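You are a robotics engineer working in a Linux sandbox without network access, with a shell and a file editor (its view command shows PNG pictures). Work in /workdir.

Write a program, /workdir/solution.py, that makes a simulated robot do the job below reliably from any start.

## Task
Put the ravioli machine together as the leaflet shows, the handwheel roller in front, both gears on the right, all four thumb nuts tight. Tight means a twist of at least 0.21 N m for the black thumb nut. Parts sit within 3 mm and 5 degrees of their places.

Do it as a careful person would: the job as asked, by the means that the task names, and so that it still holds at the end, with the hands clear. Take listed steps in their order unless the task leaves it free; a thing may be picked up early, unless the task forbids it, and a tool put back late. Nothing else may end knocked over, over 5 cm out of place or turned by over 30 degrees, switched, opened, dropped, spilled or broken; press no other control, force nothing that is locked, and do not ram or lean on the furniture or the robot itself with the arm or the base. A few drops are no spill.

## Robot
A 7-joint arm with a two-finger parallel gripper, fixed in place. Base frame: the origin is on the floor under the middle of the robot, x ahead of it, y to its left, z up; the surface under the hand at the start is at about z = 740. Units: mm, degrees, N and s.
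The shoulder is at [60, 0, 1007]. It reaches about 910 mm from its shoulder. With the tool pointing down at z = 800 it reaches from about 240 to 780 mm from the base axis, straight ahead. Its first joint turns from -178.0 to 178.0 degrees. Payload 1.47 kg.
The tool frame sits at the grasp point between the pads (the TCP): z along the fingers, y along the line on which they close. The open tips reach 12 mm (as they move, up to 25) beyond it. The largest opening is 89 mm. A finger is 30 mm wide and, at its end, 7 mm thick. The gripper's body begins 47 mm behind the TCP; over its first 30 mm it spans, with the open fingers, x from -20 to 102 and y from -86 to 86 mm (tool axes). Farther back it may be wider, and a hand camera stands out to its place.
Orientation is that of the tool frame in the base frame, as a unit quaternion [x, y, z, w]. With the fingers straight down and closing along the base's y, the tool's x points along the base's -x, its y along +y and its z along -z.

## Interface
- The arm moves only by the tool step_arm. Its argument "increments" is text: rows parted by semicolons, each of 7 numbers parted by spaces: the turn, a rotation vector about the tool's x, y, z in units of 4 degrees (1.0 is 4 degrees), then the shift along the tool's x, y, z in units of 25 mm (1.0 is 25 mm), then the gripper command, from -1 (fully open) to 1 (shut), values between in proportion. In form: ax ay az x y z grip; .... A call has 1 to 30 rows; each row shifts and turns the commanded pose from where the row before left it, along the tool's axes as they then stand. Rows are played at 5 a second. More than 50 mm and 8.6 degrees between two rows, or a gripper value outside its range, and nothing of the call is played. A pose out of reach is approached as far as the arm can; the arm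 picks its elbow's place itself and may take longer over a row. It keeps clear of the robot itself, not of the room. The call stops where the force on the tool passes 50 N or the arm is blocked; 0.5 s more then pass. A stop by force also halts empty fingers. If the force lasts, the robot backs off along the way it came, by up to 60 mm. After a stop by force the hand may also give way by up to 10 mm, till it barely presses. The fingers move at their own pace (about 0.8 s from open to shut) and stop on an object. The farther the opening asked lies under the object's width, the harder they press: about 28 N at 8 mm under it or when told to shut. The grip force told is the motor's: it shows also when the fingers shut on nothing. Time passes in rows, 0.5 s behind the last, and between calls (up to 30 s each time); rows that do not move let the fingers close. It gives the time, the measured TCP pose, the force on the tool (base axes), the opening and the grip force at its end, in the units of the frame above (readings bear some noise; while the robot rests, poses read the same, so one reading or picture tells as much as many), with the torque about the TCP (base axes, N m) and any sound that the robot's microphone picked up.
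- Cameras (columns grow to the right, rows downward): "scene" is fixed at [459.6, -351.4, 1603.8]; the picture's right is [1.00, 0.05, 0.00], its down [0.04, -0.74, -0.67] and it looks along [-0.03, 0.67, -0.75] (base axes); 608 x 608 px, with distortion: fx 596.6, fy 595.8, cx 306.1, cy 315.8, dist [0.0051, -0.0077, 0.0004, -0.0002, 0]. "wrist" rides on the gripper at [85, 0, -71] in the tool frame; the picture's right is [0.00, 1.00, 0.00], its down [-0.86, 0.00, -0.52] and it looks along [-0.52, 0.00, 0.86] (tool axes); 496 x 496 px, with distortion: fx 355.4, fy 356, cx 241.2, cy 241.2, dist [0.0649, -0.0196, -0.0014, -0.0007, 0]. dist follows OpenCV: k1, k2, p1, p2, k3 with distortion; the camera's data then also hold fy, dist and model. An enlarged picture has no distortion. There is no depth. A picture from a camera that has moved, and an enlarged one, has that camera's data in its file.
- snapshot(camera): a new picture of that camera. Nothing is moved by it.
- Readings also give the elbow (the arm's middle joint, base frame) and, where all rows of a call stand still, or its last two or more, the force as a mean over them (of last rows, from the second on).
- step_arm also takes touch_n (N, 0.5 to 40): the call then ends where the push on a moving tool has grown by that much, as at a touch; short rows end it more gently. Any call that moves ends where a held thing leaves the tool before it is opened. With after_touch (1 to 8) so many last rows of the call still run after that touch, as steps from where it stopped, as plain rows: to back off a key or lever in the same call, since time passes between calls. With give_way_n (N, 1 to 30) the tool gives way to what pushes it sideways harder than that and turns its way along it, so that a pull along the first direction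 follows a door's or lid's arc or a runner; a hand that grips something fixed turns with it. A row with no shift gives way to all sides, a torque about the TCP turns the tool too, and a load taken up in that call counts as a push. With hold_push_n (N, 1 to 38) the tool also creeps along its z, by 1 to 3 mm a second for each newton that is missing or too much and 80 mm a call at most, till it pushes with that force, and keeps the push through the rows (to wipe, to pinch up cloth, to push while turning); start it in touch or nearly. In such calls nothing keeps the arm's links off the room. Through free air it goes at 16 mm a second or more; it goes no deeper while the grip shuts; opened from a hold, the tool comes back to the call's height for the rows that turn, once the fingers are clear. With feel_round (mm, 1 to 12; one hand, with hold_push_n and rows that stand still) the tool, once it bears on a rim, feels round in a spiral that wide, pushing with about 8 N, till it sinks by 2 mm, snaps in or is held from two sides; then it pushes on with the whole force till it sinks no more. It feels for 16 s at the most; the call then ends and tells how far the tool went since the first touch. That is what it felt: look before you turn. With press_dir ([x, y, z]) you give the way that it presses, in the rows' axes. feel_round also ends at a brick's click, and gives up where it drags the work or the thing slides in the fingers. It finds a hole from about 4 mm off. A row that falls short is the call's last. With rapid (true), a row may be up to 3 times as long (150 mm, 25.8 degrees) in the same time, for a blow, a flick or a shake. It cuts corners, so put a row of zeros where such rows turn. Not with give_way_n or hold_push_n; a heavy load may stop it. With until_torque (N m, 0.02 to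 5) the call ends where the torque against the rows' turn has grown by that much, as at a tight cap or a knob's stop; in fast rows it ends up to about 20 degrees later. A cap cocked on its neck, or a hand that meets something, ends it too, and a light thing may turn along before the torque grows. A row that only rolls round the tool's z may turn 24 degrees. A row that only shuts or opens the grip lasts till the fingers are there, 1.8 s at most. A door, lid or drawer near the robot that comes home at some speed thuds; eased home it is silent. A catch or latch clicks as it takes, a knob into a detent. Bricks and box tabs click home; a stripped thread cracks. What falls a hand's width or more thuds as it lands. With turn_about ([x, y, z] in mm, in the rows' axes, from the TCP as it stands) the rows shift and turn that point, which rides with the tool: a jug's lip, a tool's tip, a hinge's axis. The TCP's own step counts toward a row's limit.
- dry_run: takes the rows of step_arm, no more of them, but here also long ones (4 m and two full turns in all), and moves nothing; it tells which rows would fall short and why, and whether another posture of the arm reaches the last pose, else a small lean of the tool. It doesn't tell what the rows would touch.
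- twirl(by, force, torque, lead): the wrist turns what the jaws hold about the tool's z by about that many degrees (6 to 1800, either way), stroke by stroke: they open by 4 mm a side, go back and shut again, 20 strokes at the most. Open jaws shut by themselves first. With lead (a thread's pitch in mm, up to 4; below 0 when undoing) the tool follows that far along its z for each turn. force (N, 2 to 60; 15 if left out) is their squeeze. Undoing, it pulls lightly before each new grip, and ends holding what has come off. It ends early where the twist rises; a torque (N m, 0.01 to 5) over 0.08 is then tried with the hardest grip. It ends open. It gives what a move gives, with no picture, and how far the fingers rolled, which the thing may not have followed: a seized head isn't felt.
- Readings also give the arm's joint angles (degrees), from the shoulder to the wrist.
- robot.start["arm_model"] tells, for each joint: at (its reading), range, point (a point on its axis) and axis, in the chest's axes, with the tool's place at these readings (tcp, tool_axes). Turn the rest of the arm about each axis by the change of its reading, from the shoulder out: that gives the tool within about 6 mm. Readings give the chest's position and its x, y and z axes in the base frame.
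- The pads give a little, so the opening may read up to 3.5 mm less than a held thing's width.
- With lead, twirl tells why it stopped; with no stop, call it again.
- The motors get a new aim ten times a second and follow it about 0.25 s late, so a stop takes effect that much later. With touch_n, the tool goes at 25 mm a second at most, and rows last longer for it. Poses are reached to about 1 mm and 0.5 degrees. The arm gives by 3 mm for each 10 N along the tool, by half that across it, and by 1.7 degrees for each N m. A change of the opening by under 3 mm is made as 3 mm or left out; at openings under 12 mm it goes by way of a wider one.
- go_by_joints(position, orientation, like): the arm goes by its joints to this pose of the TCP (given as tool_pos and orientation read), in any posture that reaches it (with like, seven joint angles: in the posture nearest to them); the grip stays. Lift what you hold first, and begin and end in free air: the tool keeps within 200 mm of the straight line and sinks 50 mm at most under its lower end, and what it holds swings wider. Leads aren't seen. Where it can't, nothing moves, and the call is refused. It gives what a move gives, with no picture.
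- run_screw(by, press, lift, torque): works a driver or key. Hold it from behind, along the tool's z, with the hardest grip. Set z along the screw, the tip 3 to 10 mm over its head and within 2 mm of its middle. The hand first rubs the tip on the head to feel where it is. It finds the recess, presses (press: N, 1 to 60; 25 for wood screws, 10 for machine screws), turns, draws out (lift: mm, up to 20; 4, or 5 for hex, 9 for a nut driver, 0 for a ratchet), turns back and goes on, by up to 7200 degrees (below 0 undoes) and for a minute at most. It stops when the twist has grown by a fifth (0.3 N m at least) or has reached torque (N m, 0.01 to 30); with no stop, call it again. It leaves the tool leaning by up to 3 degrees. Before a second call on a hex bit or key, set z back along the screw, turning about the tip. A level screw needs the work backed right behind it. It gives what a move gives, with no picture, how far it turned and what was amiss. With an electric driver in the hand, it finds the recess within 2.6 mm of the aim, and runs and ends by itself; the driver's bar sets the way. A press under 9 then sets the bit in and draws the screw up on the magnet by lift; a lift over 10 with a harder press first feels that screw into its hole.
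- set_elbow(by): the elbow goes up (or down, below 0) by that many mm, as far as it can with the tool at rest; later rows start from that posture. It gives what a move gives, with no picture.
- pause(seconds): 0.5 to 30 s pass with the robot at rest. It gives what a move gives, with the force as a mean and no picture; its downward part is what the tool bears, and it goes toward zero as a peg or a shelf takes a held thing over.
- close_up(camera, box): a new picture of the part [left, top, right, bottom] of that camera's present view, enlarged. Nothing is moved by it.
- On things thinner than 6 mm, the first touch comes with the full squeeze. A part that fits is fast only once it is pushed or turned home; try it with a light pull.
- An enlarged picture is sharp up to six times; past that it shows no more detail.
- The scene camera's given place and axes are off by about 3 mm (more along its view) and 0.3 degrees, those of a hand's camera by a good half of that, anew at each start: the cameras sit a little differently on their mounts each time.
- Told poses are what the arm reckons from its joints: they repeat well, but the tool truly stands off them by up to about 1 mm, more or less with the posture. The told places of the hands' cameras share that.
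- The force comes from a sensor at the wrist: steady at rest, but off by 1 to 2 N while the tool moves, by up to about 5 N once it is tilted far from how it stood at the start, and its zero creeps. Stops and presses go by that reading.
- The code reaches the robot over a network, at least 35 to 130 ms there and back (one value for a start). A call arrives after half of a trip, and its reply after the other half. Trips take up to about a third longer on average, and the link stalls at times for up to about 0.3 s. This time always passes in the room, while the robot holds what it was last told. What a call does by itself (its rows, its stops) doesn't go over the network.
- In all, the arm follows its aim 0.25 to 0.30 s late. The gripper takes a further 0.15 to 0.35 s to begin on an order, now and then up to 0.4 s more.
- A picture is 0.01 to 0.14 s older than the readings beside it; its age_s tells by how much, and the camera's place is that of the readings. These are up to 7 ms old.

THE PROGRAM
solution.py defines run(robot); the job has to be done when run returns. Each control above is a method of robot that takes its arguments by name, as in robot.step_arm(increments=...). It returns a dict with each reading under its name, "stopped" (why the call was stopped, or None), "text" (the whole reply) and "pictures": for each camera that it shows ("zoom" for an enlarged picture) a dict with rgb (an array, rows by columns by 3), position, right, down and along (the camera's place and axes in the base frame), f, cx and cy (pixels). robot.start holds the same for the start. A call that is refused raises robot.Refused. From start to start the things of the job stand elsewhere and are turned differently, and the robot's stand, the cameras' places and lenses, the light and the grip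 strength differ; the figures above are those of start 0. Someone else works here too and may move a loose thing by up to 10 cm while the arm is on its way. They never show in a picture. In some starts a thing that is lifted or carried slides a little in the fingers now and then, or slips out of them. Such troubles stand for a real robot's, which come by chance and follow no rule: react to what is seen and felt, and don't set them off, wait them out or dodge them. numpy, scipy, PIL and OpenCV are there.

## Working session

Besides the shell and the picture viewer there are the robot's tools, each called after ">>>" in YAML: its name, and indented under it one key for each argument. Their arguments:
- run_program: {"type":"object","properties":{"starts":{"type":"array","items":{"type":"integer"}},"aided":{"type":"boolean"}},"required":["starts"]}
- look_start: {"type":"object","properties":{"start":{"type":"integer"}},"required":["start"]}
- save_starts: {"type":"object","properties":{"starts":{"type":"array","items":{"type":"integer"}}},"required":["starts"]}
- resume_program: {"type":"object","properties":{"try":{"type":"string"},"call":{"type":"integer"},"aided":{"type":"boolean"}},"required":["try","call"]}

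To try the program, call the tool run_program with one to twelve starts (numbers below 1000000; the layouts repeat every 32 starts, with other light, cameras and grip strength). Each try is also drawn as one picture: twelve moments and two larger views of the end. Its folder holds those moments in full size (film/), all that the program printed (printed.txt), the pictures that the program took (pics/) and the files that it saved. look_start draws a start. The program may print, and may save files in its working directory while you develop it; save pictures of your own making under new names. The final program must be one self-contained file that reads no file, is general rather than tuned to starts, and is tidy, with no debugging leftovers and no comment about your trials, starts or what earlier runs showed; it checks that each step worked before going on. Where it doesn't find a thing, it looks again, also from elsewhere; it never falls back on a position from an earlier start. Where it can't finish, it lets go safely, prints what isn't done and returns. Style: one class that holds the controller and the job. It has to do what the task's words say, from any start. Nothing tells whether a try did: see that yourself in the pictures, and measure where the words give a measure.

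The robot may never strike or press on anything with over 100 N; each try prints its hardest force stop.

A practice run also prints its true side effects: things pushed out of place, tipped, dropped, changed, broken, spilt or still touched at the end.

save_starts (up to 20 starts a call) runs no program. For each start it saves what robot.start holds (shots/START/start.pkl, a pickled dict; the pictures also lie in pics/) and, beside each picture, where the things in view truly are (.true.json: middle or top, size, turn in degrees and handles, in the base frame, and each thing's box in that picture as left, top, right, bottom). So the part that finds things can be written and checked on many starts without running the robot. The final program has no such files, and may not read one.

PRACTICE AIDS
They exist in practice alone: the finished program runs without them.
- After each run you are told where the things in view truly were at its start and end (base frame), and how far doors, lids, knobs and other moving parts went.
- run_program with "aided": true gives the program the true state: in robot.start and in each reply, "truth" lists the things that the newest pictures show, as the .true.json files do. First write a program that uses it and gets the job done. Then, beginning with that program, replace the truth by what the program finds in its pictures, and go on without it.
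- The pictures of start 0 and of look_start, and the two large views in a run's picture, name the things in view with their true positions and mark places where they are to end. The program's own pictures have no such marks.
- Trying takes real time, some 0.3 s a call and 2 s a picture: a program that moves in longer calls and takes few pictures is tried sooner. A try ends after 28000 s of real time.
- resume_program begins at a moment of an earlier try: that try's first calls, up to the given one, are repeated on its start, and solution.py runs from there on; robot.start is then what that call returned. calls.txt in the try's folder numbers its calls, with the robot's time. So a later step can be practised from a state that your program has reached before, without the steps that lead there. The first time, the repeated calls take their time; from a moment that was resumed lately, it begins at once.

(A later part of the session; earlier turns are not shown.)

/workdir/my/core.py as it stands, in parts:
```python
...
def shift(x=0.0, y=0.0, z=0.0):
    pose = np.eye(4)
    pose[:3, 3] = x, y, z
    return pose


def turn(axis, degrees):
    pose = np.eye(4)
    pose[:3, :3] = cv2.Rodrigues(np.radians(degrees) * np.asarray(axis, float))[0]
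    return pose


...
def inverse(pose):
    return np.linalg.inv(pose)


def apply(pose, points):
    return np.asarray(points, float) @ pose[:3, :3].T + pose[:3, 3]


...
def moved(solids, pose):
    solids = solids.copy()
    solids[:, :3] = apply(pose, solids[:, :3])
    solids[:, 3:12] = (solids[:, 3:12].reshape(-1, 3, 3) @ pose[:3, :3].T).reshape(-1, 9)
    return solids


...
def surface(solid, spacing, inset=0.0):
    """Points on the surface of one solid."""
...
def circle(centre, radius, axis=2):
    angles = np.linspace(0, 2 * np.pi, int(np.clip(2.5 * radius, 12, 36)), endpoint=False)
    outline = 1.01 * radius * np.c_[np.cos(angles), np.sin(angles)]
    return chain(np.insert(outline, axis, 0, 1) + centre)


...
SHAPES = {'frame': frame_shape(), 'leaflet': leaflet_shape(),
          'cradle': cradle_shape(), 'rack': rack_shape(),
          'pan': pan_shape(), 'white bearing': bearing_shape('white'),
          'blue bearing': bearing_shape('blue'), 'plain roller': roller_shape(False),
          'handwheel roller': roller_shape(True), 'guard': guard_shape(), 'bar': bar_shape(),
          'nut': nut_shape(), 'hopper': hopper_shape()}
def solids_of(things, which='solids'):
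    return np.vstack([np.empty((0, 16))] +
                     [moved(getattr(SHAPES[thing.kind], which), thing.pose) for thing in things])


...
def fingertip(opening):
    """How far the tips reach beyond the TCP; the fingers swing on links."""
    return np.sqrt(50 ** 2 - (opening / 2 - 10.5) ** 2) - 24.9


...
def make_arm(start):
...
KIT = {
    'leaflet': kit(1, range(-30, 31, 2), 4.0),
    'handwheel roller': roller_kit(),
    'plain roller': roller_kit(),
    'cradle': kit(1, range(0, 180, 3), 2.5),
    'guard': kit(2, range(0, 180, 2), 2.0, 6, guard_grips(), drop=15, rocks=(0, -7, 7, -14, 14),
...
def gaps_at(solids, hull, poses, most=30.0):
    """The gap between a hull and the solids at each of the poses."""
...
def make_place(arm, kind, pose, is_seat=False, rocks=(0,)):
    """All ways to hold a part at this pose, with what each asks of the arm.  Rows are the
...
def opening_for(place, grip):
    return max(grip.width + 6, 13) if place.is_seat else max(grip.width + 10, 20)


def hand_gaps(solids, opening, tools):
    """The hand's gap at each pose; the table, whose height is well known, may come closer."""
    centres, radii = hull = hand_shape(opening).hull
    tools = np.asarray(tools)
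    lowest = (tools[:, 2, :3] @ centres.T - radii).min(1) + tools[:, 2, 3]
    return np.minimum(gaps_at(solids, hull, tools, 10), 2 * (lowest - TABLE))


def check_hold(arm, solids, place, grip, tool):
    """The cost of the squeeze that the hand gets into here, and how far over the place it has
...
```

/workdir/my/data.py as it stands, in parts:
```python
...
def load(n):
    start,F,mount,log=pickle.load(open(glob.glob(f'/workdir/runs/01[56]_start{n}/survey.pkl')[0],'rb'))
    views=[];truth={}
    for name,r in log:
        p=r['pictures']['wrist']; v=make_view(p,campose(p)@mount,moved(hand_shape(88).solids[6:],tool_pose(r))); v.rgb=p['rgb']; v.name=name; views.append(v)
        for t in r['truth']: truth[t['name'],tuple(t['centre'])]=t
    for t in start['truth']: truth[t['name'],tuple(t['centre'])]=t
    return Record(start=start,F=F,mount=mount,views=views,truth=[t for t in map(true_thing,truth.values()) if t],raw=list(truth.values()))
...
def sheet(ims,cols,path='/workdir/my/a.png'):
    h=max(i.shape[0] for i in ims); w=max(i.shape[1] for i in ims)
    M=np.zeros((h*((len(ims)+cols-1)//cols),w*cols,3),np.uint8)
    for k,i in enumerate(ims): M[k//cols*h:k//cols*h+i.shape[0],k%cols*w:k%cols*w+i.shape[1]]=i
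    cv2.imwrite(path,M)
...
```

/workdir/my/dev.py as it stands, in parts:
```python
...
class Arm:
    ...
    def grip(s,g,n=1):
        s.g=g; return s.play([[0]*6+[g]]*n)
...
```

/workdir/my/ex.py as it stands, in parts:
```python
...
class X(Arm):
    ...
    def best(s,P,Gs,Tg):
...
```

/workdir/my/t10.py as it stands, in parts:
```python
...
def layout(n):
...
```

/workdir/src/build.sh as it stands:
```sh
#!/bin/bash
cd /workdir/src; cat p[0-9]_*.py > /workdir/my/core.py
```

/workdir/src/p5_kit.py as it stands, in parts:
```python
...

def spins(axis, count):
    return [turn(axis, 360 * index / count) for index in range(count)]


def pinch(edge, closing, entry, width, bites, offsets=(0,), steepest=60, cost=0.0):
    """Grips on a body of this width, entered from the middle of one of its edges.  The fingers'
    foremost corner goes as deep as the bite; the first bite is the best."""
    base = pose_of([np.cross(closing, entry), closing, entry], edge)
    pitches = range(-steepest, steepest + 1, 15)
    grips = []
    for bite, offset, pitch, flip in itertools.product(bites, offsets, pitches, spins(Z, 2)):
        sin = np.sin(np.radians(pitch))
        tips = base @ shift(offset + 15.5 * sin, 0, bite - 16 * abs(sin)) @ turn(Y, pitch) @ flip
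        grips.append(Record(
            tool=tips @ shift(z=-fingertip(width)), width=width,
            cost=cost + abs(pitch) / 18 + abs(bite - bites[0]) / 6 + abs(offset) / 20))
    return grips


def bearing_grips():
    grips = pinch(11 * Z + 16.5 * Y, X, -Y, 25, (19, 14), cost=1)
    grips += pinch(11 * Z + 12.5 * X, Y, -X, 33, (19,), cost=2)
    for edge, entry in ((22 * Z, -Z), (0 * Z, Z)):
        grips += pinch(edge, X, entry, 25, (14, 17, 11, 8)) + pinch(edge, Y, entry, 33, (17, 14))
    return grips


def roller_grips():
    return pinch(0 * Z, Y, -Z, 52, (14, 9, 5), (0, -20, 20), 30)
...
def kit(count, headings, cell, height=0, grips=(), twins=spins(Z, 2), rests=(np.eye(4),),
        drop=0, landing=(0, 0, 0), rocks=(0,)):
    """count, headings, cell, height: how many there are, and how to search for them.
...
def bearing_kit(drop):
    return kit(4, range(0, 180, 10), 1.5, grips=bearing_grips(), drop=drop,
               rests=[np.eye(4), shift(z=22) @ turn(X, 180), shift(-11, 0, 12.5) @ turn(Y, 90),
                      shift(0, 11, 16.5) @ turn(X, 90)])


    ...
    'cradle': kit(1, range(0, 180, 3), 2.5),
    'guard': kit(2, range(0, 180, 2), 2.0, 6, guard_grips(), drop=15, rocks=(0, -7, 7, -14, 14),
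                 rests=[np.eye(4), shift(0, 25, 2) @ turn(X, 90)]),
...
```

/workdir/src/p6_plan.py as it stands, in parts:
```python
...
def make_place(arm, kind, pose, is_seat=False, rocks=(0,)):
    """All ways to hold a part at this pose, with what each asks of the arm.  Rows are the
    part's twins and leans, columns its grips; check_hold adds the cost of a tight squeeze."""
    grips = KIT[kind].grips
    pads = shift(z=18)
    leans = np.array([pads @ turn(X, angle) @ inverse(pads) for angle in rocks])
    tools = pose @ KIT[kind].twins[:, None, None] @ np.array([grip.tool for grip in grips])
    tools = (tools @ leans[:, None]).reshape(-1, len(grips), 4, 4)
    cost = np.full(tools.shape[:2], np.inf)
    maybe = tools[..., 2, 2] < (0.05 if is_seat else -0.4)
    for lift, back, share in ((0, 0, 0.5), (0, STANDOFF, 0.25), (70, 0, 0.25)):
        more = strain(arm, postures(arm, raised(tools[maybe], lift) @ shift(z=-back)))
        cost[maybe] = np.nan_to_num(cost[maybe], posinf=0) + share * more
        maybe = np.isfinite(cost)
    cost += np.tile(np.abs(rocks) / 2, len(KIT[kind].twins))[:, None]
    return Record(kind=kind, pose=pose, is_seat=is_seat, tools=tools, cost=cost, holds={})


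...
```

```bash
cd /workdir/my; grep -E "^(2|10) (white|blue)" o1.txt o2.txt | cut -c1-150; cat > t11.py <<'E'
from t10 import *
def topview(n,centre,half=230,k=1.3):
    T,F=layout(n); N=int(2*half*k); im=np.full((N,N,3),230,np.uint8)
    S=[(s,t.kind) for t in T for s in moved(SHAPES[t.kind].solids,inverse(F)@t.pose)]
    for s,kind in S:
        p=surface(s,s[12] if s[15] else 200); q=((p[:,:2]-centre)*(k,-k)+N/2).astype(np.int32)
        col={'fra':(0,0,200),'blu':(200,80,0),'whi':(255,255,255),'nut':(0,0,0),'lea':(170,200,200),'cra':(60,120,170),'rac':(60,120,170),'gua':(0,200,230)}.get(kind[:3],(150,150,150))
        cv2.fillConvexPoly(im,cv2.convexHull(q),col); cv2.polylines(im,[cv2.convexHull(q)],True,(60,60,60),1)
    b=(apply(inverse(F),(60,0,740))[:2]-centre)*(k,-k)+N/2; cv2.circle(im,tuple(b.astype(int)),int(714*k),(0,160,0),1)
    return im
if __name__=='__main__':
    sheet([topview(2,(-130,60)),topview(2,(-400,30)),topview(10,(-130,60))],3)
E
python3 t11.py
```

```text
o1.txt:2 white  0.6s  [0.4 d565 w25 c0.0 tilt0 drop0 -> w25 c0.0 tilt0 drop0]
o1.txt:2 white  0.4s  [0.6 d611 w25 c0.0 tilt0 drop0 -> w25 c0.0 tilt0 drop0]
o1.txt:2 white  0.7s  [0.8 d466 w25 c0.0 tilt0 drop0 -> w25 c0.0 tilt0 drop0]
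o1.txt:2 white  6.8s  FAIL
o1.txt:2 blue b 1.0s  [1.7 d521 w25 c1.0 tilt0 drop0 -> w25 c1.0 tilt0 drop0]
o1.txt:2 blue b 1.7s  [5.1 d601 w25 c1.0 tilt0 drop0 -> w25 c1.0 tilt0 drop4]
o1.txt:2 blue b 1.0s  [8.0 d784 w25 c2.7 tilt29 drop0 -> w25 c2.7 tilt30 drop16]
o1.txt:2 blue b 8.1s  FAIL
o2.txt:10 white  0.6s  [0.5 d601 w25 c0.0 tilt0 drop0 -> w25 c0.0 tilt0 drop0]
o2.txt:10 white  0.5s  [0.9 d591 w25 c0.0 tilt0 drop0 -> w25 c0.0 tilt0 drop0]
o2.txt:10 white  0.3s  [1.4 d700 w25 c0.8 tilt14 drop0 -> w25 c0.8 tilt14 drop0]
o2.txt:10 white  6.9s  FAIL
o2.txt:10 blue b 1.2s  [1.8 d607 w25 c1.0 tilt0 drop0 -> w25 c1.0 tilt0 drop0]
o2.txt:10 blue b 1.3s  [4.9 d550 w25 c1.0 tilt0 drop0 -> w25 c1.0 tilt0 drop4]
o2.txt:10 blue b 14.6s  [13.8 d530 w33 c0.8 tilt15 drop0 -> w33 c0.8 tilt14 drop0] STAGE [5.1 d518 w25 c1.0 tilt0 drop0 -> w25 c1.0 tilt0 drop16]
o2.txt:10 blue b 7.3s  [15.0 d786 w33 c1.7 tilt29 drop0 -> w33 c1.7 tilt29 drop0] STAGE [5.0 d585 w25 c1.0 tilt0 drop0 -> w25 c1.0 tilt0 drop16]
```

View /workdir/my/a.png

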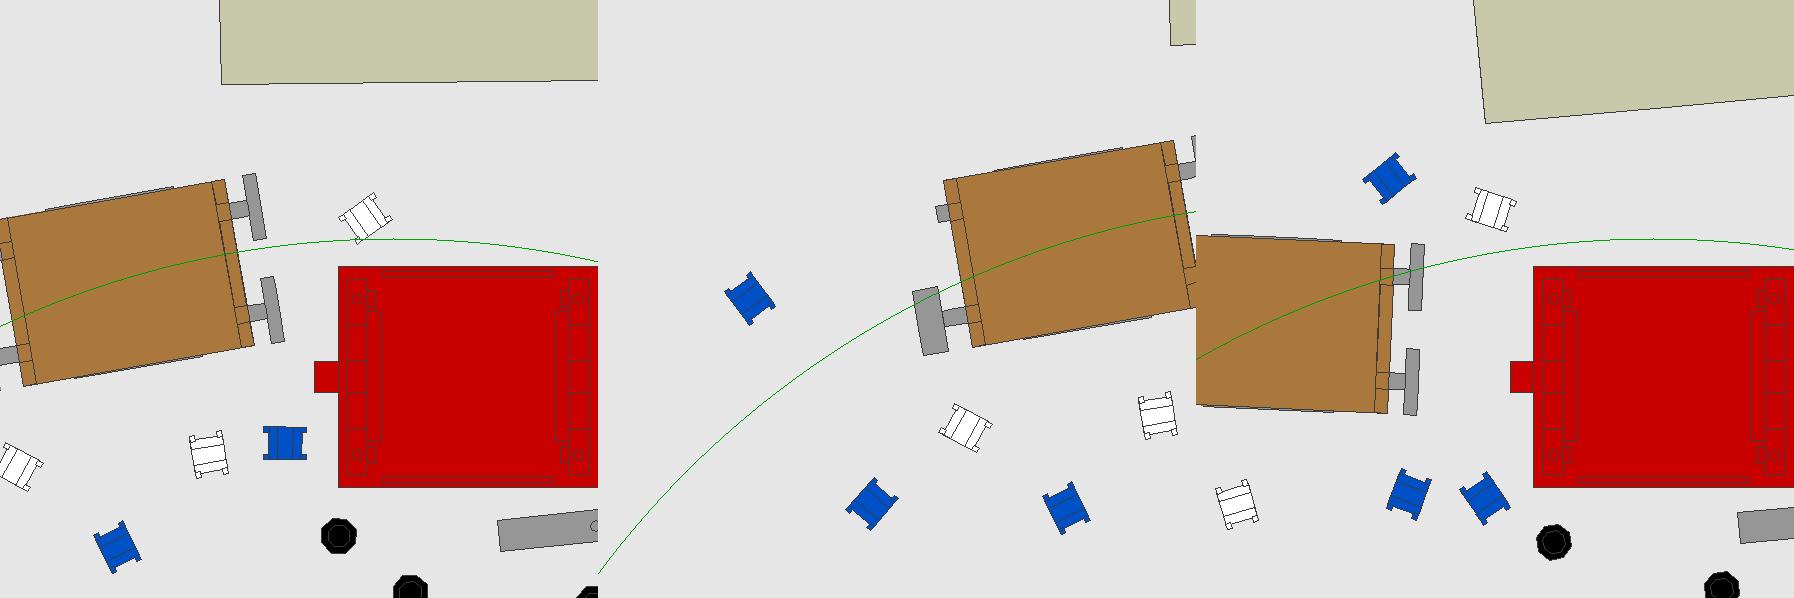

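```bash
cd /workdir/src; python3 - <<'E'
p='p5_kit.py'; s=open(p).read()
s=s.replace("def pinch(edge, closing, entry, width, bites, offsets=(0,), steepest=60, cost=0.0):","def pinch(edge, closing, entry, width, bites, offsets=(0,), steepest=60, cost=0.0, firm=True):")
s=s.replace("""foremost corner goes as deep as the bite; the first bite is the best.\"\"\"""","""foremost corner goes as deep as the bite; the first bite is the best.  A grip that is not
    firm will only do for moving the part to a better spot.\"\"\"""")
s=s.replace("tool=tips @ shift(z=-fingertip(width)), width=width,","tool=tips @ shift(z=-fingertip(width)), width=width, firm=firm,")
s=s.replace("""pinch(edge, Y, entry, 33, (17, 14))
    return grips""","""pinch(edge, Y, entry, 33, (17, 14))
    for spin in spins(Z, 24)[1:6] + spins(Z, 24)[7:12]:
        width = round(np.abs(spin[:2, 0]) @ (25, 33))
        grips += pinch(22 * Z, spin[:3, 0], -Z, width, (18,), cost=2, firm=False)
    return grips""")
open(p,'w').write(s)
p='p6_plan.py'; s=open(p).read()
s=s.replace("""    maybe = tools[..., 2, 2] < (0.05 if is_seat else -0.4)
""","""    maybe = tools[..., 2, 2] < -0.4
    if is_seat:
        maybe = (tools[..., 2, 2] < 0.05) & [grip.firm for grip in grips]
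""")
open(p,'w').write(s)
E
./build.sh; cd ../my; (OMP_NUM_THREADS=1 timeout 570 python3 t10.py 2 > o1.txt 2>&1 &  OMP_NUM_THREADS=1 timeout 570 python3 t10.py 10 > o2.txt 2>&1; wait); cat o1.txt o2.txt | grep -E "FAIL|STAGE|NONE|Error|\[([7-9]|[1-9][0-9])\.[0-9] " | cut -c1-200
python3 - <<'E'
from t10 import *
# statistics of how close small parts lie to the frame
G=[]
for n in range(16):
    T,F=layout(n)
    for t in T:
        if t.kind in('nut','white bearing','blue bearing'):
            p=apply(inverse(F),t.pose[:3,3]); dx=max(abs(p[0])-100,0); dy=max(abs(p[1])-85,0)
            G.append((round(np.hypot(dx,dy)),t.kind[:3],n,round(p[0]),round(p[1]),round(np.linalg.norm(t.pose[:2,3]-(60,0)))))
print(sorted(G)[:40])
E
```

```text
2 white  8.9s  FAIL
2 blue b 1.1s  [8.0 d784 w25 c2.7 tilt29 drop0 -> w25 c2.7 tilt30 drop16]
2 blue b 11.0s  [16.5 d562 w38 c3.7 tilt30 drop0 -> w38 c3.7 tilt29 drop0] STAGE [5.1 d509 w25 c1.0 tilt0 drop0 -> w25 c1.0 tilt0 drop16]
2 guard 4.3s  [9.4 d734 w4 c1.3 tilt16 drop0 -> w4 c1.3 tilt14 drop12]
10 white  9.3s  [12.4 d746 w41 c2.8 tilt14 drop0 -> w41 c2.8 tilt15 drop0] STAGE [0.5 d621 w25 c0.0 tilt0 drop0 -> w25 c0.0 tilt0 drop0]
10 blue b 19.2s  [13.8 d530 w33 c0.8 tilt15 drop0 -> w33 c0.8 tilt14 drop0] STAGE [5.1 d518 w25 c1.0 tilt0 drop0 -> w25 c1.0 tilt0 drop16]
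10 blue b 9.8s  [15.0 d786 w33 c1.7 tilt29 drop0 -> w33 c1.7 tilt29 drop0] STAGE [5.0 d585 w25 c1.0 tilt0 drop0 -> w25 c1.0 tilt0 drop16]
10 guard 3.1s  [9.6 d732 w4 c0.5 tilt7 drop0 -> w4 c0.5 tilt0 drop12]
10 guard 8.3s  [25.3 d772 w4 c5.0 tilt32 drop0 -> w4 c5.0 tilt29 drop0] STAGE [4.3 d521 w4 c0.5 tilt0 drop0 -> w4 c0.5 tilt0 drop12]
[(26, 'blu', 11, -84, -111, 437), (34, 'whi', 9, -35, -119, 389), (35, 'whi', 12, -92, 120, 649), (36, 'blu', 13, -135, -94, 450), (37, 'nut', 2, -99, -122, 487), (37, 'whi', 2, -79, 122, 730), (39, 'blu', 10, -138, -93, 530), (40, 'nut', 8, 140, -41, 538), (41, 'blu', 2, -141, -51, 563), (41, 'nut', 5, 87, -126, 355), (42, 'blu', 4, -97, 127, 636), (42, 'nut', 10, -85, -127, 486), (44, 'blu', 3, -141, -103, 444), (44, 'blu', 12, -35, -129, 439), (44, 'nut', 6, -144, -85, 449), (45, 'nut', 9, 35, -130, 379), (45, 'whi', 14, -145, 56, 570), (46, 'blu', 5, -146, 58, 526), (46, 'blu', 8, -141, 107, 678), (46, 'whi', 6, 101, -131, 363), (47, 'nut', 7, 130, -122, 504), (47, 'nut', 15, -12, -132, 357), (49, 'whi', 0, -149, -19, 571), (50, 'blu', 1, -98, 135, 642), (50, 'whi', 1, -150, -18, 513), (50, 'whi', 7, -150, 78, 699), (51, 'nut', 14, -151, -82, 436), (52, 'blu', 15, -119, -134, 374), (54, 'nut', 5, 31, -139, 327), (54, 'nut', 14, 105, -139, 403), (55, 'whi', 10, -133, 129, 747), (56, 'nut', 14, 49, -141, 382), (58, 'blu', 6, -51, -143, 362), (58, 'nut', 6, 27, -143, 348), (59, 'nut', 14, -68, -144, 364), (61, 'blu', 4, -161, -30, 489), (65, 'whi', 9, -165, -59, 475), (66, 'blu', 5, -103, 151, 611), (66, 'nut', 7, -69, -151, 459), (67, 'blu', 9, -73, 152, 662)]
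```

```bash
cd /workdir/my; cat > t12.py <<'E'
from t10 import *
import core
n=2; T,F=layout(n); arm=make_arm(pickle.load(open(f'/workdir/shots/{n}/start.pkl','rb')))
part=[t for t in T if t.kind=='white bearing' and apply(inverse(F),t.pose[:3,3])[1]>100][0]
solids=solids_of([t for t in T if t is not part])
src=make_place(arm,part.kind,part.pose,rocks=(0,-7,7,-14,14))
G=KIT[part.kind].grips; out=[]
print(np.isfinite(src.cost).sum())
for key in zip(*np.nonzero(np.isfinite(src.cost))):
    g=G[key[1]]; tool=src.tools[key]; op=opening_for(src,g)
    gap=hand_gaps(solids,op,[tool])[0]
    if gap>-3:
        c,_=check_hold(arm,solids,src,g,tool); L=inverse(F)@tool
        out.append((round(gap,1),round(c,1),round(src.cost[key],1),int(key[0]%5),g.width,round(g.cost,1),L[:3,2].round(2).tolist(),L[:3,0].round(1).tolist()))
for o in sorted(out)[::-1][:25]: print(*o)
E
python3 t12.py
```

```text
1148
2.0 1.8 6.6 1 33 2.0 [-0.09, 0.08, -0.99] [-0.6, -0.8, 0.0]
2.0 1.8 6.6 1 33 2.0 [-0.09, 0.08, -0.99] [-0.6, -0.8, 0.0]
-0.5 inf 4.9 2 25 1.0 [-0.07, 0.1, -0.99] [0.8, 0.6, -0.0]
-0.5 inf 4.9 2 25 1.0 [-0.07, 0.1, -0.99] [0.8, 0.6, -0.0]
-2.4 inf 10.2 4 33 0.5 [0.2, 0.14, -0.97] [0.6, -0.8, 0.0]
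-2.4 inf 10.2 4 33 0.5 [0.2, 0.14, -0.97] [0.6, -0.8, 0.0]
-2.4 inf 10.2 4 33 0.0 [0.2, 0.14, -0.97] [0.6, -0.8, 0.0]
-2.4 inf 10.2 4 33 0.0 [0.2, 0.14, -0.97] [0.6, -0.8, 0.0]
-2.8 inf 7.9 3 38 3.7 [-0.5, 0.2, -0.84] [-0.9, -0.1, 0.5]
-2.8 inf 7.9 3 38 3.7 [-0.5, 0.2, -0.84] [-0.9, -0.1, 0.5]
-2.8 inf 7.5 4 38 3.7 [-0.5, 0.2, -0.84] [0.9, 0.1, -0.5]
-2.8 inf 7.5 4 38 3.7 [-0.5, 0.2, -0.84] [0.9, 0.1, -0.5]
```

```bash
cd /workdir/src; python3 - <<'E'
p='p5_kit.py'; s=open(p).read()
s=s.replace("""    return kit(4, range(0, 180, 10), 1.5, grips=bearing_grips(), drop=drop,
""","""    return kit(4, range(0, 180, 10), 1.5, grips=bearing_grips(), drop=drop, rocks=ROCKS,
""")
s=s.replace("drop=15, rocks=(0, -7, 7, -14, 14),","drop=15, rocks=ROCKS,")
s=s.replace("def spins(axis, count):","ROCKS = (0, -7, 7, -14, 14)\n\n\ndef spins(axis, count):")
open(p,'w').write(s)
E
./build.sh; cd ../my; cat > t13.py <<'E'
from t10 import *
rng=np.random.default_rng(int(sys.argv[1])); res=[]
t0=time.time()
while time.time()-t0<200:
    n=int(rng.choice([2,7,10,0,8,11,12,4])); T,F=layout(n); arm=make_arm(pickle.load(open(f'/workdir/shots/{n}/start.pkl','rb')))
    T=[t for t in T if t.kind not in('white bearing',)]
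    kind='white bearing'
    if rng.random()<0.5:
        T=[t for t in T if 'roller' not in t.kind]+[Record(kind='plain roller',pose=F@shift(0,26.5,98)),Record(kind='handwheel roller',pose=F@shift(0,-26.5,98))]; kind='blue bearing'
    solids=solids_of(T)
    while True:
        p=rng.uniform((-220,-140),(60,170)); pose=F@shift(*p)@turn(Z,rng.uniform(0,360))
        if gaps_at(solids,SHAPES[kind].hull,[pose])[0]>16 and np.hypot(max(abs(p[0])-100,0),max(abs(p[1])-85,0))>33: break
    src=make_place(arm,kind,pose,rocks=ROCKS); G=KIT[kind].grips; eff=np.array([g.cost for g in G]); best=np.inf
    tot=src.cost+eff
    for i in np.argsort(tot,axis=None):
        key=np.unravel_index(i,tot.shape)
        if not np.isfinite(tot[key]): break
        c,_=check_hold(arm,solids,src,G[key[1]],src.tools[key])
        if np.isfinite(c): best=tot[key]+c; break
    res.append(best)
    if not np.isfinite(best): print(n,kind,p.round(),round(np.linalg.norm(pose[:2,3]-(60,0))),flush=True)
res=np.array(res); print(len(res),'infeasible',np.isinf(res).mean(),'>12',(res>12).mean())
E
(OMP_NUM_THREADS=1 python3 t13.py 1 > o1.txt 2>&1 &  OMP_NUM_THREADS=1 python3 t13.py 2 > o2.txt 2>&1; wait); cat o1.txt o2.txt
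```

```text
8 blue bearing [-141.  -43.] 532
2 blue bearing [ 40. 127.] 740
2 white bearing [-86. 124.] 732
2 blue bearing [-90. 130.] 738
471 infeasible 0.008492569002123142 >12 0.008492569002123142
10 blue bearing [-78. 132.] 742
2 blue bearing [-71. 127.] 734
2 blue bearing [-75. 135.] 743
489 infeasible 0.006134969325153374 >12 0.006134969325153374
```

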